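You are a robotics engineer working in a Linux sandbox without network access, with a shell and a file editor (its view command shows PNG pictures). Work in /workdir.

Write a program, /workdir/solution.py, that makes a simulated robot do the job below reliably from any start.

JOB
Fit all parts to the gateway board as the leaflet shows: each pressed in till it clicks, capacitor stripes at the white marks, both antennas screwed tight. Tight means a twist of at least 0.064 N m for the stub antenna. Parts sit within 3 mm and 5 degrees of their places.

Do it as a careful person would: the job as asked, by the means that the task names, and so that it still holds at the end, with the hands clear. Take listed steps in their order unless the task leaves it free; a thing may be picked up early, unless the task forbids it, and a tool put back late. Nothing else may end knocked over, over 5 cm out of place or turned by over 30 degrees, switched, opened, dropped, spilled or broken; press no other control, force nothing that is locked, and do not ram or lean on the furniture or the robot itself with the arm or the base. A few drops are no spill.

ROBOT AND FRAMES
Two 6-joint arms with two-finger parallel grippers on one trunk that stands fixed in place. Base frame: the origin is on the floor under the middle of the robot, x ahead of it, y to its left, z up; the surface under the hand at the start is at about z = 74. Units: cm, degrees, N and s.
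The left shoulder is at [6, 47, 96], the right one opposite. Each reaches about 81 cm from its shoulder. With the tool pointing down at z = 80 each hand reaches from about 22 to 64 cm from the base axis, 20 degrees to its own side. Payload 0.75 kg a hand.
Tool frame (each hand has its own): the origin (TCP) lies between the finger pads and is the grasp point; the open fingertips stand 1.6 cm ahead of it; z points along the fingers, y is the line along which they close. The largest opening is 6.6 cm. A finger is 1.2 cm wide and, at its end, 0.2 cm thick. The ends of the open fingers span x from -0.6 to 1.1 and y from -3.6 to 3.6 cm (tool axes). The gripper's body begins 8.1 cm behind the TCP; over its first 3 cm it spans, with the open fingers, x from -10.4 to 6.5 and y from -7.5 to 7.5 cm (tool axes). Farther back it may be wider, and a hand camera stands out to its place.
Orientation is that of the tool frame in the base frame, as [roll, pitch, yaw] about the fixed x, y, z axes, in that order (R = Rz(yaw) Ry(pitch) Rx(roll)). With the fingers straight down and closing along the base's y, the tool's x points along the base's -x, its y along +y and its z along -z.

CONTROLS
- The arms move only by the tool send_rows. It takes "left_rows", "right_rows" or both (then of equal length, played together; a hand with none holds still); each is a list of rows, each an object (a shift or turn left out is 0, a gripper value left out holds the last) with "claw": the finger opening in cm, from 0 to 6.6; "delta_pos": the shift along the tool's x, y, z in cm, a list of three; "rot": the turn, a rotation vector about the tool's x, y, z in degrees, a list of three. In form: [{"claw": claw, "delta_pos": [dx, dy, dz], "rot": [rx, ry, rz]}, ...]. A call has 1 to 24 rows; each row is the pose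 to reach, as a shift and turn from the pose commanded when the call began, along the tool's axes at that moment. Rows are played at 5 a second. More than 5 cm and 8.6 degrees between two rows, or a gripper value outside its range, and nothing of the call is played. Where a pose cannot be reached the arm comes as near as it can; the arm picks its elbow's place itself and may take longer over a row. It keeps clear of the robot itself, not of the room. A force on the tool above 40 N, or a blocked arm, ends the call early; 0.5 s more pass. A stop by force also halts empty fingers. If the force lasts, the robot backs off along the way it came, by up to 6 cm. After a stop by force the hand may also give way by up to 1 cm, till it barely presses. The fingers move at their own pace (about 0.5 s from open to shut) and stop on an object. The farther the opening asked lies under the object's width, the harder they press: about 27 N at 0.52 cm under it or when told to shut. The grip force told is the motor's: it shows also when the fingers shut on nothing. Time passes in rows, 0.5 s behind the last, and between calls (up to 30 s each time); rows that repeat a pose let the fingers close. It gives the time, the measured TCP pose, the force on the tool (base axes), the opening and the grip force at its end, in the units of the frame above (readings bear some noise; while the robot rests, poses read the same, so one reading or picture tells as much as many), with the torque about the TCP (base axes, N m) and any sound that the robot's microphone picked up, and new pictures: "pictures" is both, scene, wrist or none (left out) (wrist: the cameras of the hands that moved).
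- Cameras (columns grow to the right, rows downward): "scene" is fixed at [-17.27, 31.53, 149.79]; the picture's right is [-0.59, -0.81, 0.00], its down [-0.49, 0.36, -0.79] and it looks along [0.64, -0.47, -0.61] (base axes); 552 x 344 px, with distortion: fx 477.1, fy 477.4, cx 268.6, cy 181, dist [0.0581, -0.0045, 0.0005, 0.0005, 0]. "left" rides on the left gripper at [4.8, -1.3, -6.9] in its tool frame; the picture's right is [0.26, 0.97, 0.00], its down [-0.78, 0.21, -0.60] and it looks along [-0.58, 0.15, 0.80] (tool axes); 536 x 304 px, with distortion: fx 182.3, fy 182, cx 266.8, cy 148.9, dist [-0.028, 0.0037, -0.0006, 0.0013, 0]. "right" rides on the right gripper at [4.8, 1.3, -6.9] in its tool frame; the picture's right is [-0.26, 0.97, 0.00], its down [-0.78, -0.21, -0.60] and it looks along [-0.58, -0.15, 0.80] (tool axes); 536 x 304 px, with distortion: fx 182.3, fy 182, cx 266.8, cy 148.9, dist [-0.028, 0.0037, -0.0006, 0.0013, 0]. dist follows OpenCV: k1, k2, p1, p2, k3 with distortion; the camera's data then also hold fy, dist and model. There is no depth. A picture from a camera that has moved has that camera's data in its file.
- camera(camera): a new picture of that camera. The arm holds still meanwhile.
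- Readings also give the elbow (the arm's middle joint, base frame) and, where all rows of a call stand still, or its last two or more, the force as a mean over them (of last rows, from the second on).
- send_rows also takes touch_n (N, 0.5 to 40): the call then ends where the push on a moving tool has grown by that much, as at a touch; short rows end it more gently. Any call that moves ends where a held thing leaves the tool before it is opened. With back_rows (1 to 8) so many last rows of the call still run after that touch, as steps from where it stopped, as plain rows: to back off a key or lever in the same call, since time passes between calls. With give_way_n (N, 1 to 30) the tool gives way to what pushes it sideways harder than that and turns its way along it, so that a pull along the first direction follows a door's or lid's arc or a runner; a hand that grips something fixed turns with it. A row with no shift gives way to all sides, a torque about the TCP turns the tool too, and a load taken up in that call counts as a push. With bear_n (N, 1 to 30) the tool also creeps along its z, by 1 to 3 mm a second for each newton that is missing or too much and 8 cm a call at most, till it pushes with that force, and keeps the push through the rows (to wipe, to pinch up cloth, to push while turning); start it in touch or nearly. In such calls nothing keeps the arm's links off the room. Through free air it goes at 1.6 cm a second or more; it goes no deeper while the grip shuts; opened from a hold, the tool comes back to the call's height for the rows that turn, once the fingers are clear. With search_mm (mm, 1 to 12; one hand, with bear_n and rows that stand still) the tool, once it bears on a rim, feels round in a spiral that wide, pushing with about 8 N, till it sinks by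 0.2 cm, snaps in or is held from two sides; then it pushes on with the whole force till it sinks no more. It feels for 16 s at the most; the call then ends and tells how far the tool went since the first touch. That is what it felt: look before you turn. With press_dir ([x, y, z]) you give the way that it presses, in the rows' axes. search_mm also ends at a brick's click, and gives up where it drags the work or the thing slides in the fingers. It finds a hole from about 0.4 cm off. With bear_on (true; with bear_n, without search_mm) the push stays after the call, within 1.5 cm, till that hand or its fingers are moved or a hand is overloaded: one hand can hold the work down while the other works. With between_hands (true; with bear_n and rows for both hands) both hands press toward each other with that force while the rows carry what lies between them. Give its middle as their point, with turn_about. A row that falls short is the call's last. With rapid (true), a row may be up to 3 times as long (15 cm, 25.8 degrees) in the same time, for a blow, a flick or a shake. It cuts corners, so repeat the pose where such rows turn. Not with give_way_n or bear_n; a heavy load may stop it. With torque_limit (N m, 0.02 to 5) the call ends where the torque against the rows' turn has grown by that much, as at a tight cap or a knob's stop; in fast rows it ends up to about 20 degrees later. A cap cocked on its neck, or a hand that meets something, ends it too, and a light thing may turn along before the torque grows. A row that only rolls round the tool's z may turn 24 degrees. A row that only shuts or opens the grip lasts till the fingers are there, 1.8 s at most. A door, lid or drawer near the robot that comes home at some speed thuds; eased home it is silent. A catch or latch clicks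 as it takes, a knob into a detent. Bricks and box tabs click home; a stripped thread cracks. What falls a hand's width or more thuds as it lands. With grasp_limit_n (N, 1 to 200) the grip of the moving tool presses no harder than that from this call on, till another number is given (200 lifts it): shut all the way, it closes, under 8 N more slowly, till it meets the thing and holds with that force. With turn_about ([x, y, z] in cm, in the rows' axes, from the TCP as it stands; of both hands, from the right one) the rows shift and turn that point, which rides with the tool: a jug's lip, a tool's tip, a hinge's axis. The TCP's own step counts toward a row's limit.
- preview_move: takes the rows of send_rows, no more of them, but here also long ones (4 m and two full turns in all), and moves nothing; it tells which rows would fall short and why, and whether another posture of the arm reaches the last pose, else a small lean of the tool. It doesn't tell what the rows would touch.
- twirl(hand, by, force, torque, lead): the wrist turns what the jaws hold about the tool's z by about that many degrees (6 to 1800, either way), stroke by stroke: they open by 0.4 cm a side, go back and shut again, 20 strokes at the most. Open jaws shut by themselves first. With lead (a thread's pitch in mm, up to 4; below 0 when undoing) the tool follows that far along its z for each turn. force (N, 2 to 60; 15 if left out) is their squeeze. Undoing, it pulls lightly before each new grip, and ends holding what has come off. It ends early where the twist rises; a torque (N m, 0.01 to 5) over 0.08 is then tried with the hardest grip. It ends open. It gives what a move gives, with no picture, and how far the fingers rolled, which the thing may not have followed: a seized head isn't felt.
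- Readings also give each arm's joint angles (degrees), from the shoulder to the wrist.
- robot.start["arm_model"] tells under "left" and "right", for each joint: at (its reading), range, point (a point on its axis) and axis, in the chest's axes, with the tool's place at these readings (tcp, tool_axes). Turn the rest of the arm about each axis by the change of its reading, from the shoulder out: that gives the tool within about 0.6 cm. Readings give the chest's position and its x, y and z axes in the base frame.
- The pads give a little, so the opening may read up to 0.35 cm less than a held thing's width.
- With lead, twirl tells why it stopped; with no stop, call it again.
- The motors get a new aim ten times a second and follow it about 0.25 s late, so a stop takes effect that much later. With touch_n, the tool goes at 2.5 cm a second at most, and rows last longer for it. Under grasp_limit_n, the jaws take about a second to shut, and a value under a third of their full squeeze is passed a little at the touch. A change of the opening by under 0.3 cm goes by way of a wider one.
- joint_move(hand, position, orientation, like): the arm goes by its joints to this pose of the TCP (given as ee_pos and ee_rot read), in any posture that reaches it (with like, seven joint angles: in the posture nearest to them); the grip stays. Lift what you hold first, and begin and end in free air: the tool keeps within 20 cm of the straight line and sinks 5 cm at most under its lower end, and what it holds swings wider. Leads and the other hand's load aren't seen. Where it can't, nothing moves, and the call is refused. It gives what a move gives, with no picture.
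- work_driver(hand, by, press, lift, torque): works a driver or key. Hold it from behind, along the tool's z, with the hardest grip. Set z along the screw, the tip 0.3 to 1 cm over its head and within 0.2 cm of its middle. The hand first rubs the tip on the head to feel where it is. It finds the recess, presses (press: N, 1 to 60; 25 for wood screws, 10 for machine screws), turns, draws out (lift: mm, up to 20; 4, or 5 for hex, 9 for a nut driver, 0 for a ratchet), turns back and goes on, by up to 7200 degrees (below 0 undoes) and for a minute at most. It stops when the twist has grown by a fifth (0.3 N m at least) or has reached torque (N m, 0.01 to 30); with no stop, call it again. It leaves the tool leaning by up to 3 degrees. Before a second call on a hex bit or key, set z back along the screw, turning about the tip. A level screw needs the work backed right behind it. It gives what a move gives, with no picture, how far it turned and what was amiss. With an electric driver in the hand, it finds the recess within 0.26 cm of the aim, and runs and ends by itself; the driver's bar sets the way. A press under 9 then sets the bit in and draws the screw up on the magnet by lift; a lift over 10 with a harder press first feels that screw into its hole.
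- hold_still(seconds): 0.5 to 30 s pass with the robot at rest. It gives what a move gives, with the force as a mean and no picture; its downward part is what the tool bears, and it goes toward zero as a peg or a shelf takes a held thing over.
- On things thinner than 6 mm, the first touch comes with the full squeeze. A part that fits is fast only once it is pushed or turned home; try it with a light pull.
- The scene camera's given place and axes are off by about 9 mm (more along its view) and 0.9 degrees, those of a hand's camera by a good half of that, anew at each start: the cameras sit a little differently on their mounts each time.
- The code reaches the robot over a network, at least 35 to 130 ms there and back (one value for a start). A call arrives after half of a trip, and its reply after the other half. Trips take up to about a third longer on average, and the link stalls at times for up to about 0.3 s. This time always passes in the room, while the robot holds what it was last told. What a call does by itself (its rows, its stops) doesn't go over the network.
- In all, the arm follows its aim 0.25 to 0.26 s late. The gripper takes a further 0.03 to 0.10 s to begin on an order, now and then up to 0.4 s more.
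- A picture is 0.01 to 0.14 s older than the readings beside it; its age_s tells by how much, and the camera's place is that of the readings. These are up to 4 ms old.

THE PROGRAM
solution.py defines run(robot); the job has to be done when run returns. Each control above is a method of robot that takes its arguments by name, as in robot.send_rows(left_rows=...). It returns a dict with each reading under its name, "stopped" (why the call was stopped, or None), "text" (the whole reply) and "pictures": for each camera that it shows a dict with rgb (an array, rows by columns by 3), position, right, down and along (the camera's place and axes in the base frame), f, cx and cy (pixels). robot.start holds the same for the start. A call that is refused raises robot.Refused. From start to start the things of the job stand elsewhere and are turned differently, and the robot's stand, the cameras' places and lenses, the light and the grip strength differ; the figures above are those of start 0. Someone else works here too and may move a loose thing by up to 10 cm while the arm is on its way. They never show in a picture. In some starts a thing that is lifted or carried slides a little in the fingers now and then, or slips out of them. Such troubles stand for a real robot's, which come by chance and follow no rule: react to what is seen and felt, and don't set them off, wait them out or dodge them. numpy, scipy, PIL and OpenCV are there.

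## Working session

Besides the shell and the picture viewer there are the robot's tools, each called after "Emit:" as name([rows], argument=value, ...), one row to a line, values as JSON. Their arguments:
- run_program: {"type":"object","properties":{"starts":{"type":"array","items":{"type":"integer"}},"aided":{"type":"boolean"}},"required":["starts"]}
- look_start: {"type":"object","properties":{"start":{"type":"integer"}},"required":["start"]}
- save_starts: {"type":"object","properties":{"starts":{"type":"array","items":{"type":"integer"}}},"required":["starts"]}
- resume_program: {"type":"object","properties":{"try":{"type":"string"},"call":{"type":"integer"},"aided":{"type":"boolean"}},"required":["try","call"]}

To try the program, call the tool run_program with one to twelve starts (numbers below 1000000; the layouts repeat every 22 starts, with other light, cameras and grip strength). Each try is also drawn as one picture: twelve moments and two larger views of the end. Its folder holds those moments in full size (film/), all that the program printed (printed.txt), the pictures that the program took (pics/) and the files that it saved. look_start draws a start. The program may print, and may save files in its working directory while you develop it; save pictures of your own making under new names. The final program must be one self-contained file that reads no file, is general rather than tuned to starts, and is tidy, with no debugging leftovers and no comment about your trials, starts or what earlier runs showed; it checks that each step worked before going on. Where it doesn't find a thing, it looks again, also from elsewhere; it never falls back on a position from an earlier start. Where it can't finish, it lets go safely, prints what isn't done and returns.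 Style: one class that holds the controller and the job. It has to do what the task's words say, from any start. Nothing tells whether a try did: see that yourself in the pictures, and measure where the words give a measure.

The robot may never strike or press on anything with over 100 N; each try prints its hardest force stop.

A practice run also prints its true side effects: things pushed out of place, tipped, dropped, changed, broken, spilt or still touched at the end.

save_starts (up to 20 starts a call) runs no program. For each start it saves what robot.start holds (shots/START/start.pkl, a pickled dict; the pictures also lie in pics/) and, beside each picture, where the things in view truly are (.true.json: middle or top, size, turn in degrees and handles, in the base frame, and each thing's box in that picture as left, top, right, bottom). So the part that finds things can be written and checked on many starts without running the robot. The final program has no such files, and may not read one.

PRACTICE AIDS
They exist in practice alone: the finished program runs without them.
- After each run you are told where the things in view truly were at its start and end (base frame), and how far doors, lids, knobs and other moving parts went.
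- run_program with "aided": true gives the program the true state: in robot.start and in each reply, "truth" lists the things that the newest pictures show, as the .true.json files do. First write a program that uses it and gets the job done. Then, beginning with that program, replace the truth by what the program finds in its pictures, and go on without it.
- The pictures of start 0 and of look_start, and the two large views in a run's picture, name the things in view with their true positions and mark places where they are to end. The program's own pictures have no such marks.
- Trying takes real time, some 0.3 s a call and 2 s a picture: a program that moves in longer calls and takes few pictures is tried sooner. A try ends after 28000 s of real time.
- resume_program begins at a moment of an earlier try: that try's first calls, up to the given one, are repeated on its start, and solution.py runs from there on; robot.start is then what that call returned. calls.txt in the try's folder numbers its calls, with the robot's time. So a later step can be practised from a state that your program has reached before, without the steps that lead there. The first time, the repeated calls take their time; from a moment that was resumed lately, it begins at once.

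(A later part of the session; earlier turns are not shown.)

```bash
cd /workdir; cat src/d_fit.py
```

```text
# ---------------------------------------------------------------- finding the parts in pictures

def tones(rgb):
    """Warmth, tint and lightness of colours."""
    return np.log(rgb + 25) @ np.array([[70, 0, -70], [41, -82, 41], [33, 33, 33]]).T - (0, 0, 400)


def colour_table():
    """For each colour, in steps of four, how likely each material is."""
    tone = tones(4 * np.mgrid[0:64, 0:64, 0:64].reshape(3, -1).T + 1.5)
    odds = np.zeros((len(tone), len(PLAIN)), np.float32)
    for material, middle, (a, b, c, d, e, f) in COLOURS:
        far = np.square((tone - middle) @ np.linalg.inv([[a, b, d], [0, c, e], [0, 0, f]])).sum(1)
        odds[:, MATERIALS.index(material)] += (1 + far / 8) ** -5.5 / (a * c * f)
    odds[:, :2] *= np.clip(np.exp((tone[:, 2:] - 55) / 15), 0.1, 4)
    return (odds / (odds.sum(1, keepdims=True) + 1e-30)).reshape(64, 64, 64, -1).astype(np.float16)


COLOUR_TABLE = colour_table()
SHARP = 12
CLEAR_STRIPE = 0.35
FAMILIES = (("orange", "red"), ("blue", "navy"), ("green",), ("white",), ("black",))


def materials_in(rgb):
    index = np.clip(rgb / 4, 0, 63).astype(np.uint8)
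    return COLOUR_TABLE[index[..., 0], index[..., 1], index[..., 2]].astype(np.float32)


def covered_by(view, parts, margin):
    """Which pixels these parts cover, widened by a margin in cm."""
    mask = np.zeros(view.rgb.shape[:2], np.uint8)
    for part in parts:
        local = apply(inverse(view.camera) @ part.place, part.kind.hull.vertices)
        if local[:, 2].min() > 1 and (np.abs(local[:, :2]).max(1) < 2 * local[:, 2]).all():
            rim = cv2.convexHull(project(view.lens, local).round().astype(np.int32))
            cv2.fillConvexPoly(mask, rim, 1)
            cv2.polylines(mask, [rim], True, 1, 1 + int(2 * margin * view.lens[0] / local[:, 2].mean()))
    return mask > 0


def blobs_in(view, parts):
    """Areas in the parts' colours that neither the scenery nor the known parts explain."""
    chances = materials_in(view.rgb * view.gains)
    free = (view.finger_distance > 4) & ~covered_by(view, parts, 0.3)
    eye, found = view.camera[:3, 3], []
    for colours in FAMILIES:
        numbers = [PLAIN.index(colour) for colour in colours]
        mask = (chances[..., numbers].sum(2) > 0.6) & free & (view.scenery >> numbers[0] & 1 == 0)
        count, labels, stats, centres = cv2.connectedComponentsWithStats(
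            cv2.morphologyEx(mask.astype(np.uint8), cv2.MORPH_OPEN, np.ones((3, 3))))
        for label in range(1, count):
            line = sight_lines(view.lens, centres[label])[0]
            ray = view.camera[:3, :3] @ unit(line)
            distance = (TABLE_HEIGHT + 1.2 - eye[2]) / min(ray[2], -0.01)
            area = stats[label, 4] * (distance / view.lens[0]) ** 2 / np.linalg.norm(line) ** 3
            if 0 < distance < 48 and slant(ray) < 80 and 0.5 < area < 60:
                mine = cv2.GaussianBlur((labels == label).astype(np.float32), (0, 0), view.lens[0] / distance)
                ray = view.camera[:3, :3] @ unit(sight_lines(view.lens, cv2.minMaxLoc(mine)[3])[0])
                found.append(Record(colours=colours, eye=eye, ray=ray, point=eye + distance * ray, area=area, view=view,
                                    worth=stats[label, 4] / distance))
    return found


def patch_of(view, middle, radius, others=(), screens=()):
    """The piece of a view round a point, with each pixel's evidence for each material; None if it is out of sight."""
    local = apply(inverse(view.camera), middle)
    if local[2] < 2 or np.abs(local[:2]).max() > 2 * local[2]:
        return None
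    half = 1.1 * radius * view.lens[0] * np.linalg.norm(local) / local[2] ** 2 + 4
    u0, v0 = np.maximum(project(view.lens, local) - half, 0).astype(int)
    u1, v1 = np.maximum(project(view.lens, local) + half, 0).astype(int)
    rgb = view.rgb[v0:v1, u0:u1].astype(np.float32) * view.gains
    if min(rgb.shape[:2]) < 10:
        return None
    lens, scale = (*view.lens[:2], view.lens[2] - u0, view.lens[3] - v0, *view.lens[4:]), view.lens[0] / np.linalg.norm(local)
    v, u = np.mgrid[0:rgb.shape[0], 0:rgb.shape[1]]
    rays = sight_lines(lens, np.stack([u, v], -1)).reshape(*u.shape, 3)
    free = (view.finger_distance > 1.5)[v0:v1, u0:u1] & ~covered_by(view, others, 0.05)[v0:v1, u0:u1]
    free &= nearest_entry(screens, view.camera[:3, 3], rays @ view.camera[:3, :3].T) > local[2] - 1
    free[[0, -1]], free[:, [0, -1]] = False, False
    chances, tone = materials_in(rgb), tones(rgb).astype(np.float32)
    doubtful = chances * ((view.scenery[v0:v1, u0:u1, None] >> np.arange(len(PLAIN))) & 1)
    evidence = ((chances - doubtful) @ EVIDENCE + doubtful @ np.where(EVIDENCE > 0, 0, 2 * EVIDENCE).clip(-1)).astype(np.float32)
    around = cv2.medianBlur(np.clip(tone[..., 2] + 40, 0, 255).astype(np.uint8), 2 * int(0.35 * scale) + 3) - 40.0
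    for material, (sign, weight) in SPOTS.items():
        spots = cv2.GaussianBlur(np.maximum(sign * (tone[..., 2] - around), 0), (0, 0), 0.06 * scale)
        evidence[..., MATERIALS.index(material)] += weight * np.clip(spots / 6 - 0.5, -1, 1)
    return Record(view=view, window=np.s_[v0:v1, u0:u1], rgb=rgb, tones=tone, lens=lens, camera=view.camera, free=free,
                  evidence=evidence * free[..., None], blurred={}, rays=rays, scale=scale)


def softened(patch, kind, blur):
    """A patch's evidence for a part's materials, one below the other, blurred; details are widened first."""
    if (blur, kind.name) not in patch.blurred:
        layers = []
        for material in kind.samples.palette:
            layer, width = patch.evidence[..., material], 2 * int(0.7 * blur * patch.scale) + 1
            if MATERIALS[material] != kind.colour:
                layer = cv2.dilate(layer, np.ones((width, width)))
            layers.append(cv2.GaussianBlur(layer, (0, 0), max(blur * patch.scale, 0.5)) * patch.free)
        patch.blurred[blur, kind.name] = np.concatenate(layers)
    return patch.blurred[blur, kind.name]


def rough_scores(kind, places, patches, blur):
    """How well the colours bear out each pose of a part, in square cm; the evidence is blurred by that many cm."""
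    total, samples = 0, kind.samples
    for patch in patches:
        rows = patch.rgb.shape[0]
        local = (inverse(patch.camera) @ places).astype(np.float32)
        pixels = project(patch.lens, apply(local, samples.points))
        pixels[..., 1] = np.clip(pixels[..., 1], 0, rows - 1) + rows * samples.layers
        eyes = inverse(local)[:, :3, 3] - kind.height / 2 * EZ
        facing = np.maximum(unit(eyes) @ samples.normals.T, 0) * samples.seen[(eyes @ DIRECTIONS.T).argmax(1)]
        size = (patch.lens[0] / patch.scale) ** 2 / (eyes ** 2).sum(1)
        total = total + size * (facing * sample(softened(patch, kind, blur), pixels)).sum(1)
    return total


def drawn(kind, place, patch):
    """The material that each pixel of a patch shows if the part lies there; -1 beside the part."""
    eye = inverse(place) @ patch.camera
    rays = patch.rays @ eye[:3, :3].T
    inside = np.isfinite(entry(kind.hull, eye[:3, 3], rays))
    picture = np.full(inside.shape, -1)
    picture[inside] = kind.materials[first_piece(kind.pieces, eye[:3, 3], rays[inside])[0]]
    return picture


def fine_score(kind, place, patches):
    """The evidence for a pose from pixels and edges, and the area of the part in sight (square cm)."""
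    score = most = 0
    for patch in patches:
        picture = drawn(kind, place, patch)
        edges = find_edges(kind, place, patch, 1.5)
        score += 0.06 * (edges.weights * (edges.strength * np.exp(-edges.errors ** 2) - 0.3)).sum()
        score += np.take_along_axis(patch.evidence, picture[..., None], 2).sum() / patch.scale ** 2
        most += ((picture >= 0) & (picture != MATERIALS.index("mirror")) & patch.free).sum() / patch.scale ** 2
    return score, most


def middle_of(kind, place):
    return apply(place, kind.height / 2 * EZ)


def moved(kind, places, steps):
    """Poses of a part nudged about its middle."""
    return nudged(places @ pose(kind.height / 2 * EZ), steps) @ pose(-kind.height / 2 * EZ)


def find_edges(kind, place, patch, reach):
    """Where the part's visible edges lie in a patch: points, their normals in the picture and the offsets found."""
    edges, eye = kind.edges, inverse(place) @ patch.camera
    facing = (unit(eye[:3, 3] - edges.points)[:, None] * edges.normals).sum(-1)
    rim = facing.prod(1) < 0
    crease = (facing.min(1) > 0.25) & (edges.normals.prod(1).sum(1) < 0.5) & (reach < 3)
    keep = np.nonzero(rim | crease)[0]
    keep = keep[first_piece(kind.pieces, eye[:3, 3], edges.points[keep] - eye[:3, 3])[1] > 0.997]
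    local = inverse(eye)
    pixels, normals = line_normals(patch.lens, apply(local, edges.points[keep]), edges.directions[keep] @ local[:3, :3].T)
    beside = pixels + np.array([-1.2, 1.2])[:, None, None] * normals
    rays = sight_lines(patch.lens, np.r_[beside.reshape(-1, 2), [[0, 0]]])[:-1] @ eye[:3, :3].T
    first, second = kind.materials[first_piece(kind.pieces, eye[:3, 3], rays)[0]].reshape(2, -1)
    offsets = np.arange(-reach, reach + 0.01, 0.5)

    def rise(image, gap):
        return across(image, pixels, normals, offsets + gap) - across(image, pixels, normals, offsets - gap)

    change, rows = rise(patch.evidence, 1.25), np.arange(len(keep))
    agreement = change[rows, :, second] - change[rows, :, first]
    sharpness = np.linalg.norm(rise(patch.tones, 0.75), axis=-1) - np.linalg.norm(rise(patch.tones, 2.25), axis=-1) / 3
    response = np.sqrt(np.maximum(sharpness, 0) / SHARP) * (0.6 + 0.4 * np.clip(agreement, -1, 1))
    errors, strength = peak(response + (reach >= 3) * agreement / 2, offsets)
    free = sample(patch.free.astype(np.float32), pixels + np.array([-2.0, 2.0])[:, None, None] * normals).min(0) > 0.99
    clear = free & ((first != second) | crease[keep])
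    return Record(points=apply(place, edges.points[keep][clear]), normals=normals[clear], errors=errors[clear],
                  weights=np.where(first != second, 1, 0.5)[clear], strength=np.minimum(strength, 1)[clear])


def fit_edges(kind, place, patches, prior=None, start=None, reaches=(4, 3, 2, 1.5, 1.5)):
    """Refines a part's pose by its edges, near a start pose of which the prior tells how well it is known."""
    start = place if start is None else start
    prior = np.diag(1 / np.square([0.5] * 3 + [10] * 3)) if prior is None else prior
    lift = pose(kind.height / 2 * EZ)
    for reach in reaches:
        slopes, errors = [], []
        for patch in patches:
            edges = find_edges(kind, place, patch, reach)
            trust = edges.weights * edges.strength * (edges.strength > 0.25)
            along = pixel_slopes(patch.lens, patch.camera, edges.points, edges.normals)
            slopes.append(step_slopes(along, edges.points, middle_of(kind, place)) * trust[:, None])
            errors.append(edges.errors * trust)
        step, information, _ = robust_step(np.concatenate(slopes), np.concatenate(errors), 0.15 + reach / 7, 4 * prior,
                                           difference(place @ lift, start @ lift))
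        place = moved(kind, place, step)
    return place, information / 4


# Per round of the search: blur, shift and turn of the trials, trials for each pose, poses kept.
SEARCH_ROUNDS = ((0.3, 0.45, 5, 3, 40), (0.3, 0.22, 8, 8, 20), (0.3, 0.13, 6, 12, 10), (0.12, 0.1, 4, 20, 6),
                 (0.06, 0.06, 2.5, 25, 3))


def distinct(kind, places):
    """The poses that differ clearly from all before them."""
    turned = (places[:, None, :3, :3] @ kind.symmetry).reshape(len(places), -1, 9)
    alike = (turned @ places[:, :3, :3].reshape(-1, 9).T).max(1) > 1 + 2 * np.cos(np.radians(14))
    middles = apply(places, [kind.height / 2 * EZ])[:, 0]
    alike &= np.linalg.norm(middles[:, None] - middles, axis=-1) < 0.6
    return places[~np.tril(alike, -1).any(1)]


def sunk(kind, places, ground):
    """How deep each pose puts a part into the table or into one of the ground's bodies."""
    corners = apply(places, kind.hull.vertices[::1 + len(kind.hull.vertices) // 24])
    depth = TABLE_HEIGHT - corners[..., 2]
    for body in ground:
        depth = np.maximum(depth, -(corners @ body.normals.T + body.heights).max(-1))
    return np.maximum(depth.max(-1) - 0.12, 0)


def search_part(kind, blob, site, patches, rng):
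    """The poses on a blob's line of sight that the colours bear out best: flat on the floor, and leaning."""
    def on_ray(heights):
        return blob.eye + np.multiply.outer((site.floor + heights - blob.eye[2]) / blob.ray[2], blob.ray)

    spins = pose(rotation=about(EZ, np.arange(0, 360 / len(kind.symmetry[:2]), 15)))[:, None]
    middles = on_ray(apply(kind.rests, [kind.bulk[0].vertices.mean(0)])[:, 0, 2])
    flat = (pose(middles * [1, 1, 0] + site.floor * EZ) @ spins @ kind.rests).reshape(-1, 4, 4)
    leaning = pose(on_ray(rng.uniform(0.3, 2.2, 250)), Rotation.random(250, random_state=rng).as_matrix())
    found = []
    for places, freedom in ((flat, [1, 1, 0, 0, 0, 1]), (leaning @ pose(-kind.height / 2 * EZ), 1)):
        if found and not site.may_lean:
            return found[0], []
        if found:
            tipped = rng.normal(0, [0.2] * 3 + [15] * 3, (16, len(found[0]), 6))
            places = np.r_[places, moved(kind, found[0], tipped).reshape(-1, 4, 4)]
        for blur, shift, swing, tries, kept in SEARCH_ROUNDS:
            steps = rng.standard_t(3, (max(tries, 200 // len(places)), len(places), 6)) * np.repeat([shift, swing], 3) * freedom
            trials = np.r_[[places], moved(kind, places, steps)]
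            scores = (rough_scores(kind, trials.reshape(-1, 4, 4), patches, blur).reshape(trials.shape[:2])
                      - 4 * sunk(kind, trials, site.ground))
            best = np.argsort(-scores.max(0))[:3 * kept]
            places = distinct(kind, trials[scores.argmax(0)[best], best])[:kept]
        found.append(places)
    return found


def greyness(place, patches, spots, normals):
    """For each row of spots on a capacitor, how far even the bluest lacks the sleeve's blue (0 to 1), and how well it is seen."""
    total, weight = 0, 1e-6
    for patch in patches:
        local = inverse(patch.camera) @ place
        pixels = project(patch.lens, apply(local, spots))
        free, rgb = sample(patch.free.astype(np.float32), pixels) > 0.99, sample(patch.rgb, pixels)
        blue = np.where(free, (rgb[..., 2] - rgb[..., 0]) / (rgb[..., 2] + 8), 0).max(1)
        facing = (unit(inverse(local)[:3, 3] - spots.mean(1)) * normals).sum(1)
        trust = np.clip(2.5 * (facing - 0.15), 0, 1) * (free.mean(1) > 0.6)
        total, weight = total + trust * np.clip((0.42 - blue) / 0.22, 0, 1), weight + trust
    return np.array([total, weight])


def capacitor_aligned(place, patches):
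    """A capacitor's pose, turned so that its bare top and its stripe lie where it is not blue, and how clearly the stripe shows."""
    angles = np.arange(0, 360, 3)
    outward = about(EZ, angles) @ -EX
    radii = outward[:, None] * np.linspace(0, 1, 6)[:, None]
    ends = [place, place @ pose(4.17 * EZ, about(EX, 180))]
    bare = [greyness(end, patches, 0.4 * radii + 3.57 * EZ, EZ).mean(1) @ (1, -0.3) for end in ends]
    place = ends[int(bare[1] > bare[0] + 0.05)]
    grey, seen = (greyness(place, patches, 0.78 * outward[:, None] + 0.28 * radii + 3.57 * EZ, EZ) + [[0.03], [0.1]]
                  + 0.7 * greyness(place, patches, 1.07 * outward[:, None] + np.outer(np.linspace(1, 3.2, 6), EZ), outward))
    apart = np.abs(wrapped(angles[:, None] - angles))
    scores = np.where(apart < 24, 1 / 15, np.where(apart < 42, -0.5 / 12, 0)) @ (grey / seen)
    pins = np.zeros(len(angles))
    for patch in patches:
        local = inverse(patch.camera) @ place
        if unit(inverse(local)[:3, 3])[2] < 0.35:
            pixels = project(patch.lens, apply(local, 0.5 * outward[:, None] + np.outer([0.05, 0.15, 0.25, 0.35], EZ)))
            pins += sample(cv2.GaussianBlur(patch.evidence[..., MATERIALS.index("pin")], (0, 0), 0.8), pixels).mean(1)
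    best = np.argmax(scores + 0.06 * (pins + np.roll(pins, len(angles) // 2)))
    return place @ pose(rotation=about(EZ, angles[best])), scores[best]


def twins_of(kind, place):
    """Kinds and poses that look much like this one."""
    turns = [np.eye(3), *about(np.eye(3), [180] * 3)]
    if kind.name in ("relay", "3-way plug") or "card" in kind.name:
        axis = EY if kind.name == "relay" else EX
        turns += [quarter @ t for quarter in about(axis, [90]) for t in turns]
    lift = pose((kind.height / 2 if "plug" in kind.name else kind.bulk[0].vertices[:, 2].mean()) * EZ)
    alike = [other for other in MODELS if other is kind or "card" in other.name and "card" in kind.name]
    return [(other, place @ lift @ pose(rotation=t) @ inverse(lift)) for other in alike for t in turns]


def scenery_of(view, station, leaflet):
    """For each pixel, a bit for each material that the fixed things there can look like."""
    v, u = np.mgrid[0:view.rgb.shape[0]:4, 0:view.rgb.shape[1]:4]
    rays = sight_lines(view.lens, np.stack([u, v], -1) + 1.5) @ view.camera[:3, :3].T
    eye = view.camera[:3, 3]
    depth = (TABLE_HEIGHT - eye[2]) / np.minimum(rays[:, 2], -1e-3)
    away = (np.abs(apply(inverse(station), eye + rays * depth[:, None])[:, :2] - (9.5, 0)) > (37, 64)).any(1)
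    away |= nearest_entry([(PLINTH, np.eye(4)), (LEAFLET, leaflet), (LEAFLET_MARGIN, leaflet)], eye, rays) < depth
    trays = np.isfinite(nearest_entry([(tray, station) for tray in TRAYS], eye, rays))
    in_sight = trays & (view.finger_distance[::4, ::4] > 5).ravel()
    white = materials_in(view.rgb[::4, ::4] * view.gains)[..., PLAIN.index("white")].ravel()
    washed_out = white[in_sight].sum() > 0.2 * in_sight.sum()
    bits = np.zeros(view.rgb.shape[:2], np.uint16)
    for where, materials in ((away, PLAIN[2:]), (trays & washed_out, ("white",)),
                             (np.isfinite(nearest_entry([(b, station) for b in CARRIER], eye, rays)), ("black", "white", "gold")),
                             (np.isfinite(nearest_entry([(BOARD, station)], eye, rays)), ("green",))):
        wide = cv2.resize(cv2.dilate(where.reshape(u.shape).astype(np.uint8), np.ones((3, 3))), bits.shape[::-1])
        bits |= wide * np.uint16(sum(1 << MATERIALS.index(m) for m in materials))
    return bits


def laid(kind, place, floor):
    """The nearest pose in which a part rests flat on the floor."""
    ups = kind.rests[:, 2, :3] @ place[:3, :3].T
    up = ups[ups[:, 2].argmax()]
    if kind.name == "capacitor" and abs(place[2, 2]) < 0.7:
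        up = unit(EZ - place[2, 2] * place[:3, 2])
    elif kind.name == "capacitor" and place[2, 2] > 0:
        up = place[:3, 2]
    place = moved(kind, place, np.r_[0, 0, 0, unit(np.cross(up, EZ)) * slant(-up)])
    return shifted(place, (floor - apply(place, kind.hull.vertices)[:, 2].min()) * EZ)


def free_to_roll(prior, place):
    """The prior for a pose, eased for turns about the part's own axis."""
    off_axis = np.eye(6) - np.outer(np.r_[0, 0, 0, place[:3, 2]], np.r_[0, 0, 0, place[:3, 2]])
    return off_axis @ prior @ off_axis + (np.eye(6) - off_axis) / 60


def resting_prior(kind, place):
    """How well the pose of a part that rests flat is known beforehand."""
    prior = np.diag(1 / np.square([0.5, 0.5, 0.07, 0.5, 0.5, 10]))
    return free_to_roll(prior, place) if kind.name == "capacitor" else prior


def polish(kind, place, patches, floor=None):
    """The best of a pose and its look-alikes once their edges are fitted; flat on the floor if one is given."""
    def refined(other, spot, reaches):
        return fit_edges(other, spot, patches, None if floor is None else resting_prior(other, spot), reaches=reaches)[0]

    twins = twins_of(kind, refined(kind, place, (4, 3, 2)))
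    if kind.name == "capacitor":
        twins = [(kind, capacitor_aligned(spot, patches)[0]) for _, spot in twins[:2]]
    if floor is not None:
        twins = [(other, laid(other, spot, floor)) for other, spot in twins]
    twins.sort(key=lambda twin: -rough_scores(twin[0], twin[1][None], patches, 0)[0])
    end_for_end = [twin for twin in twins[3:] if twin[1][:3, 2] @ twins[0][1][:3, 2] < -0.7]
    fits = []
    for other, spot in twins[:3] + end_for_end[:1]:
        spot = refined(other, spot, (3, 2, 1.5))
        score, most = fine_score(other, spot, patches)
        fits.append(Record(kind=other, place=spot, score=score, most=most, flat=floor is not None))
    return max(fits, key=lambda fit: fit.score)


def recognise(kinds, blob, site, patches, rng):
    """The kind of part and the pose that best explain a blob; site tells what it may rest on."""
    starts = ([], [])
    for kind in kinds:
        for group, places in zip(starts, search_part(kind, blob, site, patches, rng)):
            group += [(rough_scores(kind, place[None], patches, 0)[0], kind, place) for place in places]
    fits = [polish(kind, place, patches, floor) for group, floor, count in zip(starts, (site.floor, None), (2, 1))
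            for _, kind, place in sorted(group, key=lambda start: -start[0])[:count + (len(kinds) > 1)]]
    return max(fits, key=lambda fit: fit.score - fit.most * (0.15 + 0.04 * (not fit.flat) + sunk(fit.kind, fit.place, site.ground)))
```

```bash
cd /workdir; cat src/e_plan.py src/m_motion.py
```

```text
# ---------------------------------------------------------------- ways to hold a part

FINGERTIP = np.array([0.37, 0, 1.55])
# Points on a finger's gripping face, counted from the fingertip, and the area that each stands for.
PAD = np.array([(x * (0.48 + 0.25 * back) - 0.08 * back, 0, -back) for back in np.arange(0.05, 1.6, 0.15)
                for x in np.linspace(-0.86, 0.86, 7)])
PAD_AREA = 0.021 * (1 - 0.5 * PAD[:, 2]) * np.exp(PAD[:, 2] / 1.2)
TIP_SKIN = FINGER_SKIN[FINGER_SKIN[:, 2] > -1]
# The point between the pads with which an antenna is turned, and its height and width at the nut and at the rod.
STROKE_GRIP = np.array([0.33, 0, 1.15])
ANTENNA_GRIPS = ((0.55, 1.3), (2.2, 1.0))
STROKE_OPENING, STROKE_STEP = 2.4, 8
THREAD_TURNS = 2.9
# By how much the twist must grow (N m) for an antenna to count as tight.
TIGHT_TWIST = 0.1
# What it costs to lay a part down and take it up anew, against the cost of an awkward grasp.
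REGRASP_TOLL = 7
TIME_LIMIT = 7200


def grasps_of(kind):
    """The ways to hold a part: each has the tool's axes, a width, and rated places for the tool (part's frame)."""
    if kind.grasps is None:
        kind.grasps = []
        for heading in range(0, 360, 15 if kind.cylinder else 90):
            spin = about(EZ, heading)
            low, high = (pick(kind.bulk[0].vertices @ spin, 0) for pick in (np.min, np.max))
            middle, half = (low + high) / 2, (high - low) / 2
            half[0] = 0.3 if kind.cylinder else half[0]
            spans = [np.arange(-int(reach / 0.12), int(reach / 0.12) + 1) * 0.12 for reach in half[::2] + 0.6]
            tips = np.array([(u, 0, z) for u in spans[0] for z in spans[1]])
            for lean in range(-180, 180, 15 if kind.cylinder else 10):
                axes = about(EY, lean) @ DOWN
                spots = tips[:, None] + PAD @ axes.T
                weights = np.clip((half[::2] - np.abs(spots[..., ::2])) / 0.1, 0, 1).prod(2) * PAD_AREA
                area = weights.sum(1) + 1e-6
                centre = (weights[..., None] * spots).sum(1) / area[:, None]
                cost = (8 * np.maximum(1 - area / min(0.8, half[0] * 1.6), 0) ** 2 + 0.6 * np.abs(centre[:, 2])
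                        + (30 if kind.cylinder else 7) * np.abs(centre[:, 0]) + 5 * np.maximum(np.abs(tips[:, 2]) - half[2] + 0.2, 0))
                good = np.nonzero((area > 0.09) & (cost < 9))[0]
                kind.grasps.append(Record(axes=spin @ axes, width=2 * half[1], cost=cost[good],
                                          places=(middle + tips[good] - axes @ FINGERTIP) @ spin.T))
    return kind.grasps


def tip_costs(grasp, place, obstacles, floor_gap):
    """For each place of a grasp, how badly the fingertips lack room round a part that has this pose."""
    tools = place @ pose(grasp.places, grasp.axes)
    tips = TIP_SKIN + (grasp.width / 2 + 0.25) * EY
    room = clearance(tools, np.r_[tips, tips @ MIRROR], np.zeros(2 * len(tips)), obstacles, 0.4)
    return np.where(room < floor_gap, np.inf, 12 * (0.4 - room) ** 2 + 2 * (0.4 - room))


def askew_cost(kind, holds):
    """How unsure holds are that need not be square to a part: by their skew and by the pads' share on its body."""
    body, closing = kind.bulk[0], holds[:, :3, 1]
    squareness = closing @ body.planes[:, :3].T
    face = body.planes[squareness.argmax(1)]
    spots = apply(holds, FINGERTIP + PAD) @ body.planes[:, :3].T + body.planes[:, 3]
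    reach = -spots / np.where(np.abs(squareness) < 1e-6, 1e-6, squareness)[:, None]
    chords = (np.where(squareness[:, None] > -1e-6, reach, np.inf).min(2)
              - np.where(squareness[:, None] > -1e-6, -np.inf, reach).max(2))
    width = np.ptp(face[:, :3] @ body.vertices.T, axis=1)[:, None]
    area = (np.clip(4 * (chords / width - 0.6), 0, 1) * PAD_AREA).sum(1)
    off_middle = (inverse(holds) @ np.r_[body.vertices.mean(0), 1])[:, :3] - FINGERTIP + 0.4 * EZ
    return ((slant(-squareness.max(1)[:, None] * EZ) / 18) ** 2 + 25 * np.maximum(1 - area / 0.7, 0) ** 2
            + 2 * np.linalg.norm(off_middle[:, ::2], axis=1) + 3 * closing[:, 2] ** 2)


def way_in(tool):
    """The direction nearest to straight up in which open fingers slide off what lies between them."""
    return unit(EZ - tool[2, 1] * tool[:3, 1])


def cheapest_route(costs, goals, toll):
    """The carries (hand, grasp, from, to) from placement 0 to a goal; costs holds [hand, placement, grasp]."""
    onward = np.where(goals, 0, np.inf)
    levels = []
    for _ in range(4):
        ends = costs + onward[:, None]
        totals = costs + ends.min(1, keepdims=True)
        levels.append((totals, ends))
        onward = np.where(goals, np.inf, totals.min((0, 2)) + toll)
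        onward[0] = np.inf
    best = [totals[:, 0].min() for totals, _ in levels]
    if np.isinf(min(best)):
        return None
    route, at = [], 0
    for totals, ends in levels[np.argmin(best)::-1]:
        hand, grasp = np.unravel_index(totals[:, at].argmin(), totals[:, at].shape)
        route.append((hand, grasp, at, ends[hand, :, grasp].argmin()))
        at = route[-1][3]
    return route


# ---------------------------------------------------------------- the controller and the job

class GatewayAssembler:
    """Drives both arms, keeps a calibrated picture of the bench and fits the parts one by one."""

    def __init__(self, robot):
        self.robot = robot
        self.rng = np.random.default_rng(0)
        self.arms = {hand: Record(command=None, in_step=False, claw=OPEN, offsets=np.zeros(6), base=np.eye(4),
                                  mount=MOUNT[hand], mount_fits=[], board_fits=[], lag_data=[], lag=LAG_PRIOR.copy(),
                                  masks={}, held=None, mat_colours=[])
                     for hand in HANDS}
        self.station = self.leaflet = None
        self.parts, self.sounds, self.vacated, self.setbacks = [], [], [], []
        self.calibration = np.zeros(36)
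        self.take(robot.start)
        for arm in self.arms.values():
            arm.command = arm.reading

    # ------------------------------------------------------------ readings and motion

    def take(self, reply):
        """Notes the readings of a reply."""
        self.reply = reply
        lines = " ".join(line for line in reply.get("text", "").splitlines() if line.startswith("heard"))
        self.heard = re.findall("snap|pop", lines)
        self.sounds += self.heard
        for hand, arm in self.arms.items():
            axes = Rotation.from_euler("xyz", reply[hand + "_ee_rot"], degrees=True).as_matrix()
            arm.reading = pose(reply[hand + "_ee_pos"], axes)
            coarse = np.delete(reply[hand + "_joint angles"], 2) * JOINT_SIGN[hand] - JOINT_ZERO
            exact = joints_near(hand, arm.reading, coarse)
            arm.q = exact if np.abs(exact - coarse).max() < 1.5 else coarse
            arm.width = reply[hand + "_grip_width"]
            arm.force = np.array(reply.get(hand + "_mean force") or reply[hand + "_wrist_force"], float)
        return reply

    def moved(self, hand, reply, command):
        """Notes the outcome of a move; one that was stopped or that lost the held part is trouble."""
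        arm = self.arms[hand]
        self.take(reply)
        arm.command = command
        if reply["stopped"]:
            arm.command, arm.in_step = forward(hand, self.aim_for(hand, arm.q, 0)), False
        if arm.held and arm.width < max(arm.held.gripped - 0.45, arm.held.gripped / 2):
            self.place_of(arm.held)
            self.forget(arm.held)
            arm.held = None
            raise Trouble("the %s hand lost its part" % hand)
        if "pop" in self.heard and not arm.held:
            self.note_pop(hand)
        if reply["stopped"]:
            raise Trouble("the %s arm was stopped: %s" % (hand, reply["stopped"]))

    def tool_at(self, hand, q):
        arm = self.arms[hand]
        return arm.base @ forward(hand, q + arm.offsets)

    def tool(self, hand):
        """Where the tool truly is."""
        return self.tool_at(hand, self.arms[hand].q)

    def joints_for(self, hand, tool, like):
        """The joint readings at which the tool truly has this pose."""
        arm = self.arms[hand]
        return joints_near(hand, inverse(arm.base) @ tool, like + arm.offsets) - arm.offsets

    def aim_for(self, hand, q, travel):
        """The joint command that comes to rest at q after this travel, against weight and friction."""
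        return q - (self.arms[hand].lag * lag_terms(q, np.clip(np.ones(6) * travel / 0.15, -1, 1))).sum(1)

    def learn_lag(self, hand, aim, travel):
        """Refits the model of how far each joint trails its command."""
        arm = self.arms[hand]
        arm.lag_data = arm.lag_data[-80:] + [(lag_terms(arm.q, np.sign(travel)), arm.q - aim, np.abs(travel) > 1)]
        terms, lags, moved = (np.array(column) for column in zip(*arm.lag_data))
        for j in range(6):
            use = moved[:, j] & (np.abs(lags[:, j] - terms[:, j] @ LAG_PRIOR[j]) < 1.5)
            a, b = terms[use, j], lags[use, j]
            arm.lag[j] = np.linalg.solve(a.T @ a + 0.7 * np.eye(3), a.T @ b + 0.7 * LAG_PRIOR[j])

    def send(self, hand, commands, claw=None, look=False):
        """Plays commanded poses as rows, with more between where the steps are long; with look, gives the view at the end."""
        arm = self.arms[hand]
        if claw is not None:
            arm.claw = float(np.clip(claw, 0, OPEN))
        poses = [arm.command]
        for command in commands:
            start, step = poses[-1], difference(command, poses[-1])
            count = int(max(np.linalg.norm(step[:3]) / 4.8, np.linalg.norm(step[3:]) / 8.4)) + 1
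            poses += [nudged(start, step * i / count) for i in range(1, count)] + [command]
        batches = np.array_split(poses[1:], (len(poses) + 22) // 24)
        for batch in batches:
            rows = [{"claw": arm.claw, "delta_pos": step[:3, 3].tolist(), "rot": turn_vector(step[:3, :3]).tolist()}
                    for step in inverse(arm.command) @ batch]
            pictures = "wrist" if look and batch is batches[-1] else "none"
            self.moved(hand, self.robot.send_rows(**{hand + "_rows": rows}, pictures=pictures), batch[-1])
        return self.view_of(hand) if look else None

    def follow(self, hand, path, free=True, force=None, **options):
        """Moves through joint readings and eases into the last, commanding each so that the arm would rest on it."""
        arm = self.arms[hand]
        last = path[-1] - [arm.q, *path][-2]
        size = np.abs(last * JOINT_LEVERS).max()
        path = [*path[:-1], *(path[-1] - last * left / size for left in (1.4, 0.3) if size > 1.6 * left), path[-1]]
        aims, travel = [], np.zeros(6)
        for before, q in zip([arm.q, *path], path):
            travel = np.where(travel * (q - before) > 0, travel, 0) + q - before
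            aims.append(self.aim_for(hand, q, travel) + (self.wind_up(hand, q, *force) if force else 0))
        view = self.send(hand, forward(hand, np.array(aims)), **options)
        if free and arm.in_step:
            self.learn_lag(hand, aims[-1], travel)
        return view

    def straight_path(self, hand, q, goal, stride):
        """Joint readings along a straight line from q to a true pose, or None if the arm cannot follow it."""
        start = self.tool_at(hand, q)
        step = difference(goal, start)
        count = int(np.ceil(max(np.linalg.norm(step[:3]) / stride, np.linalg.norm(step[3:]) / 5.5, 0.01)))
        path = [q]
        for i in range(1, count + 1):
            path.append(self.joints_for(hand, nudged(start, step * i / count), path[-1]))
        path = np.array(path)
        if np.isnan(path).any() or np.abs(np.diff(path, axis=0)).max() > 20 or joint_room(path[1:]).min() < -5:
            return None
        return path[1:]

    def slopes(self, hand, q, inner):
        """How a frame that rides on the tool shifts and turns for a degree of each joint."""
        return difference(self.tool_at(hand, q + 0.01 * np.eye(6)) @ inner, self.tool_at(hand, q) @ inner).T * 100

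    def small_change(self, hand, goal, inner, level=False):
        """The joint changes that take a frame on the tool to a goal; the wrist stands in for large joints that would barely move."""
        arm = self.arms[hand]
        change = self.joints_for(hand, goal @ inverse(inner), arm.q) - arm.q
        if np.isnan(change).any():
            raise Trouble("the %s hand cannot reach its goal" % hand)
        still = np.abs(change) < np.array([0.25, 0.1, 0.3, 0, 0, 0]) * (1 + 4 * level)
        slopes = self.slopes(hand, arm.q, inner) * np.array([1, 1, 0.05 if level else 0.4, 0.02, 0.02, 0.02])[:, None]
        change[~still] += np.linalg.lstsq(slopes[:, ~still], slopes[:, still] @ change[still], rcond=None)[0]
        return np.where(still, 0, change)

    def creep(self, hand, goal, inner, level=False, **options):
        """A short, exact move of a frame that rides on the tool."""
        change = self.small_change(hand, goal, inner, level)
        count = int(np.linalg.norm((goal - self.tool(hand) @ inner)[:3, 3]) / 0.8) + 1
        return self.follow(hand, self.arms[hand].q + np.outer(np.arange(1, count + 1) / count, change), False, **options)

    def line_up(self, hand, goal, inner, tolerance, way=EZ):
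        """Brings a frame that rides on the tool onto the line that runs this way through its goal, at the height that it has."""
        for attempt in range(4):
            error = (goal - self.tool(hand) @ inner)[:3, 3]
            drop = way * error[2] / way[2]
            if np.linalg.norm(error - drop) < tolerance * (1 + attempt / 2):
                break
            self.creep(hand, shifted(goal, -drop), inner, level=np.linalg.norm(error - drop) < 0.35)

    def touch_down(self, hand, goal, inner, beyond):
        """Lowers a frame on the tool through its goal and that much farther, by the shoulder alone, whose arc is known exactly."""
        arm = self.arms[hand]
        arc = self.slopes(hand, arm.q, inner)[:3, 1]
        self.line_up(hand, goal, inner, 0.04, arc)
        drop = (goal - self.tool(hand) @ inner)[2, 3] - beyond
        self.follow(hand, [arm.q + np.eye(6)[1] * drop / arc[2]], False)

    def wind_up(self, hand, q, inner, force):
        """By how much each joint's command must lead for a frame on the tool to push with this force."""
        return np.degrees(np.degrees(force @ self.slopes(hand, q, inner)[:3]) / 100 / JOINT_STIFFNESS)

    def bear(self, hand, inner, force, shifts=((0, 0, 0),)):
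        """Presses with a frame that rides on the tool, while the wrist shifts it sideways from where it is."""
        arm = self.arms[hand]
        slopes, push = self.slopes(hand, arm.q, inner), self.wind_up(hand, arm.q, inner, force)
        sideways = np.linalg.pinv(slopes[:, 3:] * np.array([1, 1, 0.05, 0.02, 0.02, 0.05])[:, None])[:, :3]
        path = arm.q + np.c_[np.zeros((len(shifts), 3)), np.array(shifts) @ sideways.T]
        steps = np.diff(path, axis=0, prepend=[arm.q])
        aims = np.array([self.aim_for(hand, q, np.r_[push[:3], step[3:]]) for q, step in zip(path, steps)]) + push
        self.send(hand, forward(hand, np.r_[[(joints_near(hand, arm.command, arm.q) + aims[0]) / 2], aims]))

    def swing(self, hand, q):
        """Goes by the joints to these joint readings."""
        arm = self.arms[hand]
        travel = q - arm.q
        aim = self.aim_for(hand, q, travel)
        command = forward(hand, aim)
        angles = Rotation.from_matrix(command[:3, :3]).as_euler("xyz", degrees=True)
        like = np.insert((aim + JOINT_ZERO) * JOINT_SIGN[hand], 2, 0.0)
        self.moved(hand, self.robot.joint_move(hand=hand, position=command[:3, 3].tolist(), orientation=angles.tolist(),
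                                               like=like.tolist()), command)
        arm.in_step = True
        self.learn_lag(hand, aim, travel)

    def obstacles(self, without=None):
        """Everything that the hands must keep clear of."""
        things = [placed(PLINTH, np.eye(4)), placed(LEAFLET, self.leaflet)]
        things += [placed(body, self.station) for body in CARRIER + TRAYS + POCKETS + FIXTURES + WALLS]
        return things + [placed(body, part.place) for part in self.parts if part is not without and part.state != "held"
                         for body in part.kind.bulk]

    def hand_points(self, hand, width=None):
        """Points on a hand and on what it holds, and the room that each should keep."""
        arm = self.arms[hand]
        points, margins = hand_skin(arm.mount, arm.width if width is None else width)
        load = apply(arm.held.in_hand, skin(arm.held.kind.hull, 0.8)) if arm.held else np.zeros((0, 3))
        return np.r_[points, load], np.r_[margins, np.zeros(len(load))]

    def posture(self, hand, tools):
        """The joint readings best suited for true tool poses, and the room that they leave the joints."""
        arm = self.arms[hand]
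        both = postures(hand, inverse(arm.base) @ tools) - arm.offsets
        room = joint_room(both)
        merit = np.where(room < 0, -999, np.minimum(room, 15) - 0.1 * np.abs(np.nan_to_num(both[..., 3])))
        best = merit.argmax(-1)[..., None]
        return np.take_along_axis(both, best[..., None], -2)[..., 0, :], np.take_along_axis(room, best, -1)[..., 0]

    def rise(self, hand, q, height, stride=3.0):
        """Joint readings on the way up from q until the tool is at this height: straight, or by the shoulder."""
        tool = self.tool_at(hand, q)
        climb = height - tool[2, 3]
        if climb < 0.05:
            return np.array([q])
        path = self.straight_path(hand, q, shifted(tool, climb * way_in(tool) / way_in(tool)[2]), stride)
        if path is None:
            lever = np.linalg.norm((tool[:3, 3] - SHOULDER[hand])[:2])
            path = q - np.outer(np.linspace(0, np.degrees(climb / lever), int(climb / 3) + 2)[1:], np.eye(6)[1])
        return np.r_[[q], path]

    def find_way(self, hand, q):
        """Joint readings up from the present ones, across, and down to q, as low and direct as the obstacles allow."""
        arm = self.arms[hand]
        points, obstacles = self.hand_points(hand), self.obstacles()
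        best = (0.3, None)
        for tuck, height in itertools.product((0, 0.5, 1), (0, 8, 11, 14, 17, 20, 24, 28, 34)):
            up, down = (self.rise(hand, end, TABLE_HEIGHT + height) for end in (arm.q, q))
            corners = [up[-1], *(end[-1] + tuck * TUCKING * (PARKED - end[-1]) for end in (up, down) if tuck), down[-1]]
            across = np.concatenate([np.linspace(a, b, int(np.abs(b - a).max() / 3) + 2) for a, b in zip(corners, corners[1:])])
            tools = self.tool_at(hand, across)
            wanted = np.minimum(1 + np.minimum(*(np.abs(across - across[i]).max(1) for i in (0, -1))) / 8, 2.5)
            if clearance(tools[::4], *points, obstacles, 1.0).min() > best[0]:
                room = (clearance(tools, *points, obstacles, 2.5) / wanted).min()
                best = max(best, (room, (up[1:], corners, down[-2::-1])), key=lambda way: way[0])
                if room >= 1:
                    break
        if best[1] is None:
            raise Trouble("no free way for the %s hand" % hand)
        return best[1]

    def travel(self, hand, q, onward=(), **options):
        """Goes to joint readings, and then on along a path; after a stop, a move by the joints first settles the command."""
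        path, corners, down = (list(piece) for piece in self.find_way(hand, q))
        if not self.arms[hand].in_step:
            self.follow(hand, path or corners[:1])
            path = []
            with contextlib.suppress(self.robot.Refused):
                self.swing(hand, corners[0])
        for a, b in zip(corners, corners[1:]):
            steps = np.abs(difference(*(forward(hand, np.linspace(a, b, 21))[s] for s in (np.s_[1:], np.s_[:-1]))))
            count = 20 * max(np.linalg.norm(steps[:, :3], axis=1).max() / 4.2, np.linalg.norm(steps[:, 3:], axis=1).max() / 7.8)
            path += list(np.linspace(a, b, int(count) + 2)[1:])
        return self.follow(hand, path + down + list(onward), **options)

    def park(self, hand):
        """Takes an arm out of the other one's way."""
        if np.abs(self.arms[hand].q - PARKED).max() > 3:
            self.travel(hand, PARKED)

    def use(self, hand):
        self.park(HANDS[hand == "left"])

    def rest(self, hand, claw=None, **options):
        """Leaves the arm at ease where it is; the fingers may get another opening."""
        return self.send(hand, [forward(hand, self.aim_for(hand, self.arms[hand].q, 0))], claw, **options)
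```

```bash
cd /workdir; cat src/n_calibrate.py src/o_find.py
```

```text
    # ------------------------------------------------------------ pictures and calibration

    def view_of(self, hand):
        """The hand camera's picture in the last reply."""
        arm, picture = self.arms[hand], self.reply["pictures"][hand]
        view = Record(hand=hand, rgb=picture["rgb"].astype(np.float32), lens=lens_of(picture), q=arm.q.copy(),
                      width=arm.width)
        self.place_view(view)
        return view

    def place_view(self, view):
        """Gives a view its camera pose and finger mask by the present calibration."""
        arm = self.arms[view.hand]
        view.tool = self.tool_at(view.hand, view.q)
        view.camera = view.tool @ arm.mount
        key = (round(view.width, 1), len(arm.mount_fits))
        if key not in arm.masks:
            arm.masks[key] = finger_distance(view.lens, view.rgb.shape, arm.mount, key[0])
        view.finger_distance = arm.masks[key]
        view.gains = (MAT_COLOUR / np.median(arm.mat_colours or [MAT_COLOUR], 0)).astype(np.float32)
        view.scenery = scenery_of(view, self.station, self.leaflet)
        bench = view.rgb[::4, ::4][(view.scenery[::4, ::4] == 0) & (view.finger_distance[::4, ::4] > 5)]
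        mat = bench[(bench[:, 2] > 1.15 * bench[:, 0]) & (bench[:, 1] > 1.05 * bench[:, 0])]
        if len(mat) > 500:
            arm.mat_colours.append(np.median(mat, 0) / np.median(mat[:, 1]))

    def viewpoint(self, hands, target, distances, dislike, ignore=None):
        """The hand and joint readings that best show a point; dislike rates sight lines and joint readings."""
        options = []
        for hand in hands:
            arm = self.arms[hand]
            for rank, distance in enumerate(distances):
                tools = pose(target - ATTITUDES @ (arm.mount[:3, 3] + distance * SIGHT[hand]), ATTITUDES)
                q, room = self.posture(hand, tools)
                tools, q, room = tools[room > 0], q[room > 0], room[room > 0]
                cost = (dislike(tools[:, :3, :3] @ SIGHT[hand], q) + 8 * rank + 0.04 * np.abs(q - arm.q).sum(1)
                        + np.maximum(8 - room, 0))
                options += zip(cost, [hand] * len(q), q, tools)
        options.sort(key=lambda option: option[0])
        obstacles = self.obstacles()
        screens = [(o.body, o.place) for o in self.obstacles(ignore) if np.linalg.norm(
            np.clip(target, o.low, o.high) - target) < 8]
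        for _, hand, q, tool in options[:250]:
            eye = (tool @ self.arms[hand].mount)[:3, 3]
            if (clearance(tool[None], *self.hand_points(hand, OPEN), obstacles, 1.2)[0] >= 1.2
                    and nearest_entry(screens, eye, (target - eye)[None])[0] > 0.97):
                return hand, q
        raise Trouble("no hand can look there")

    def look_from(self, hand, q):
        self.use(hand)
        view = self.travel(hand, q, look=self.arms[hand].claw == OPEN)
        return view or self.rest(hand, OPEN, look=True)

    def scene_view(self):
        picture = self.robot.camera(camera="scene")["pictures"]["scene"]
        axes = np.c_[picture["right"], picture["down"], picture["along"]]
        return Record(rgb=picture["rgb"].astype(np.float32), lens=lens_of(picture),
                      camera=pose(picture["position"], axes))

    def locate_station(self):
        """Finds the board, its trays and the leaflet roughly, with the arms out of the way."""
        for hand in HANDS:
            self.swing(hand, PARKED)
        view = self.scene_view()
        self.station, value = max((find_station(view, self.rng) for _ in range(2)), key=lambda found: found[1])
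        if value < 0.55:
            raise Trouble("the board is not in sight")
        mat = apply(inverse(view.camera) @ self.station, grid((-12, 13), range(-44, 45, 4), TABLE_LEVEL))
        view.rgb *= balance(np.median(sample(view.rgb, project(view.lens, mat)), 0))
        self.leaflet = max((find_leaflet(view, self.station, self.rng) for _ in range(2)), key=lambda f: f[1])[0]

    def calibrate_arm(self, hand, targets):
        """Looks at the station in many postures of the wrist, and fits the arm's model to what it sees."""
        arm = self.arms[hand]
        tried = [np.full(6, 999.0)]

        def dislike(sights, q):
            apart = np.linalg.norm((q[:, None] - tried) * [1, 1, 1, 1, 1, 0.4], axis=2).min(1)
            return np.maximum(slant(sights) - (40 if arm.board_fits else 20), 0) - 0.5 * np.minimum(apart, 80)

        for target in targets:
            known = len(arm.board_fits)
            distances = (17, 21, 25, 30, 36) if known > 1 else (26, 31, 36)
            _, q = self.viewpoint([hand], apply(self.station, target), distances, dislike)
            tried.append(q)
            view = self.look_from(hand, q)
            if len(arm.mount_fits) < 2:
                self.learn_mount(view)
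            spread = (2, 2, 1, 3, 3, 4) if known == 0 else (1, 1, 0.7, 2, 2, 2.5) if known < 3 else (0.3,) * 3 + (0.7,) * 3
            self.learn_board(view, spread)
        if len(arm.board_fits) < 3 or not arm.mount_fits:
            raise Trouble("the %s arm could not be calibrated" % hand)

    def sweep(self, spots, distance):
        """Takes pictures from this distance until all these spots of the bench have been seen."""
        views = []
        spots = spots[np.argsort(spots[:, 1] + 0.3 * spots[:, 0])]
        while len(spots):
            near = np.linalg.norm((spots - spots[0]) * [1, 0.6, 1], axis=1) < 0.55 * distance
            spin = self.rng.uniform(0, 6, 2)

            def dislike(sights, q):
                return 0.6 * np.abs(slant(sights) - 20) + sights[:, :2] @ spin

            try:
                view = self.look_from(*self.viewpoint(HANDS, spots[near].mean(0), distance + np.array([0, 4, 8]), dislike))
            except (Trouble, self.robot.Refused):
                spots = spots[~near]
                continue
            views.append(view)
            rays = spots - view.camera[:3, 3]
            covered = shows(view, spots, 14) & (slant(unit(rays)) < 52) & (np.linalg.norm(rays, axis=1) < 1.5 * distance)
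            spots = spots[~covered] if covered[near].any() else spots[~near]
        return views

    def bench_spots(self):
        """A grid over the part of the bench where loose things can lie."""
        local = grid(np.arange(-30, 25, 3), np.arange(-57, 58, 3), TABLE_LEVEL + 1)
        spots = apply(self.station, local[(np.abs(local[:, :2]) > (8, 13)).any(1)])
        behind = apply(inverse(self.leaflet), spots)
        return spots[(spots[:, 0] > 21) & ((behind[:, 0] < -1) | (np.abs(behind[:, 1]) > 23))]

    def learn_mount(self, view):
        """Uses the fingers' outlines in a picture for the calibration."""
        arm = self.arms[view.hand]
        fit = measure_mount(view, MOUNT[view.hand], self.rng)
        if fit:
            arm.mount_fits.append(Record(camera=fit.camera, weight=weight_root(fit.information, (0.1,) * 3 + (0.2,) * 3)))
            self.calibrate()
        return fit

    def learn_board(self, view, spread):
        """Uses the board's print in a picture for the calibration; tells whether it was recognised."""
        self.place_view(view)
        back = inverse(self.station)
        fit = measure_board(view, back @ view.camera, spread, self.board_blockers(view), self.rng)
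        if fit.found < 50 or fit.found < 0.6 * fit.tried:
            return False
        self.arms[view.hand].board_fits.append(
            Record(q=view.q, camera=fit.camera, weight=weight_root(fit.information, (0.03,) * 3 + (0.08,) * 3)))
        self.calibrate()
        self.place_view(view)
        return True

    def board_blockers(self, view):
        back = inverse(self.station)
        near = [(part.kind.hull, back @ self.place_of(part)) for part in self.parts]
        return [(body, np.eye(4)) for body in FIXTURES] + [b for b in near if (np.abs(b[1][:2, 3]) < (14, 20)).all()]

    def calibrate(self):
        """Fits the station's place and each arm's joint offsets, base and camera mount to all measurements."""
        def unpack(x):
            station = nudged(self.station, np.insert(x[..., :3], [2, 2, 2], 0, axis=-1))
            return station, {hand: (p[..., :6], base_pose(hand, p[..., 6:12]), nudged(MOUNT[hand], p[..., 12:]))
                             for hand, p in zip(HANDS, (x[..., 3:21], x[..., 21:]))}

        def errors(x):
            station, arms = unpack(x)
            parts = [x[:, :3] / 30, x[:, 3:] / np.tile(CALIBRATION_SPREAD, 2)]
            for hand, (offsets, base, mount) in arms.items():
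                parts += [difference(mount, fit.camera) @ fit.weight.T for fit in self.arms[hand].mount_fits]
                parts += [difference(inverse(station) @ base @ forward(hand, fit.q + offsets) @ mount, fit.camera)
                          @ fit.weight.T for fit in self.arms[hand].board_fits]
            return np.hstack(parts)

        x, self.misfit = least_errors(errors, np.r_[np.zeros(3), self.calibration], 5)
        station, arms = unpack(x)
        self.leaflet = station @ inverse(self.station) @ self.leaflet
        self.station, self.calibration = station, x[3:]
        for hand, arm in self.arms.items():
            arm.offsets, arm.base, arm.mount = arms[hand]

    # ------------------------------------------------------------ finding the parts

    def place_of(self, part):
        """A part's pose; one in a hand goes with that hand."""
        for hand, arm in self.arms.items():
            if arm.held is part:
                part.place = self.tool(hand) @ part.in_hand
        return part.place

    def site_at(self, point, others):
        """What a part near this point can rest on."""
        def near(things, reach):
            return [thing for thing in things if (thing.normals @ point + thing.heights).max() < reach]

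        ground = near([placed(body, self.station) for body in TRAYS + CARRIER], 3.5)
        under = [body.high[2] for body in ground if np.isfinite(entry(body.body, apply(inverse(body.place), point + 9 * EZ), -EZ))]
        props = [placed(body, self.station) for body in POCKETS] + [placed(LEAFLET, self.leaflet)]
        props += [placed(part.kind.hull, part.place) for part in others]
        local = np.abs(apply(inverse(self.station), point)[:2] - (1.5, 0))
        mid_tray = local[0] < 6 and 21 < local[1] < 42
        return Record(floor=max(under, default=TABLE_HEIGHT), ground=ground,
                      may_lean=bool(near(props, 2.8) or (ground and not mid_tray)))

    def patches_at(self, views, point, others, radius=4.2):
        """The pieces round a point of the views that show it best."""
        views = sorted((view for view in views if shows(view, point, 2)),
                       key=lambda view: np.linalg.norm(view.camera[:3, 3] - point) - 12 * shows(view, point, 16))
        patches = [patch_of(view, point, radius, others, [(CARRIER[0], self.station)]) for view in views[:3]]
        return [patch for patch in patches if patch]

    def others(self, part):
        return [other for other in self.parts if other is not part]

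    def forget(self, part):
        """Notes that a part has left its place, near which it is to be sought."""
        self.parts = self.others(part)
        self.vacated.append(middle_of(part.kind, part.place) * (1, 1, 0) + (TABLE_HEIGHT + 1) * EZ)

    def is_gone(self, part, views):
        """Whether one of these views shows that a part is not where it was."""
        patches = self.patches_at(views, middle_of(part.kind, part.place), self.others(part), 3.2)
        return any(most > part.kind.area / 2 and score < -0.15 * most
                   for score, most in (fine_score(part.kind, part.place, [patch]) for patch in patches))

    def perceive(self, views):
        """Brings the list of loose parts in line with these views; gives the parts that are new."""
        for part in [part for part in self.parts if part.state == "loose"]:
            if self.is_gone(part, views):
                self.forget(part)
        found, tried = [], []
        for _ in range(3):
            blobs = sorted((blob for view in views for blob in blobs_in(view, self.parts)), key=lambda b: -b.worth)
            count = len(found)
            for blob in blobs:
                pixel = project(blob.view.lens, apply(inverse(blob.view.camera), blob.point)).astype(int)
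                if covered_by(blob.view, found[count:], 0.5)[pixel[1], pixel[0]] or any(
                        blob.colours == old.colours and np.linalg.norm(blob.point - old.point) < 1.2 for old in tried):
                    continue
                tried.append(blob)
                part = self.part_at(blob, views)
                if part:
                    self.parts.append(part)
                    found.append(part)
            if len(found) == count:
                break
        return found

    def part_at(self, blob, views):
        """The loose part that a blob shows, if any."""
        done = [part.kind for part in self.parts if part.state != "loose"]
        kinds = [kind for kind in MODELS if kind.colour in blob.colours and blob.area < 6 * kind.area
                 and sum(other is kind for other in done) < len(kind.sockets)]
        patches = self.patches_at(views, blob.point, self.parts)
        if not kinds or not patches:
            return None
        fit = recognise(kinds, blob, self.site_at(blob.point, self.parts), patches, self.rng)
        close = sum(patch.scale > 9 for patch in patches)
        if fit.score < (0.3 if close else 0.05) * fit.most or fit.most < 0.4 * fit.kind.area:
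            return None
        return Record(kind=fit.kind, place=fit.place, flat=fit.flat, match=fit.score / fit.most, state="loose",
                      examined=close > 1)

    def examine(self, part):
        """Looks at a part closely from two sides and recognises it and its neighbours anew."""
        middle, views, hands = middle_of(part.kind, part.place), [], HANDS
        telling = part.place[:3, 2] if abs(part.place[2, 2]) < 0.7 else -part.place[:3, 0]

        def dislike(sights, q):
            if not views:
                return 0.5 * np.abs(slant(sights) - 30) + 8 * sights @ telling
            apart = np.degrees(np.arccos(np.clip(sights @ unit(middle - views[0].camera[:3, 3]), -1, 1)))
            return np.maximum(slant(sights) - 45, 0) - np.minimum(apart, 50)

        while len(views) < 2:
            hand, q = self.viewpoint(hands, middle, (12.5, 14, 16, 19), dislike, part)
            views, hands = views + [self.look_from(hand, q)], [hand]
            if self.is_gone(part, views[-1:]):
                return self.perceive(views[-1:])
        self.parts = [other for other in self.others(part) if other.state != "loose" or other.examined
                      or np.linalg.norm(middle_of(other.kind, other.place) - middle) > 5]
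        return self.perceive(views)
```

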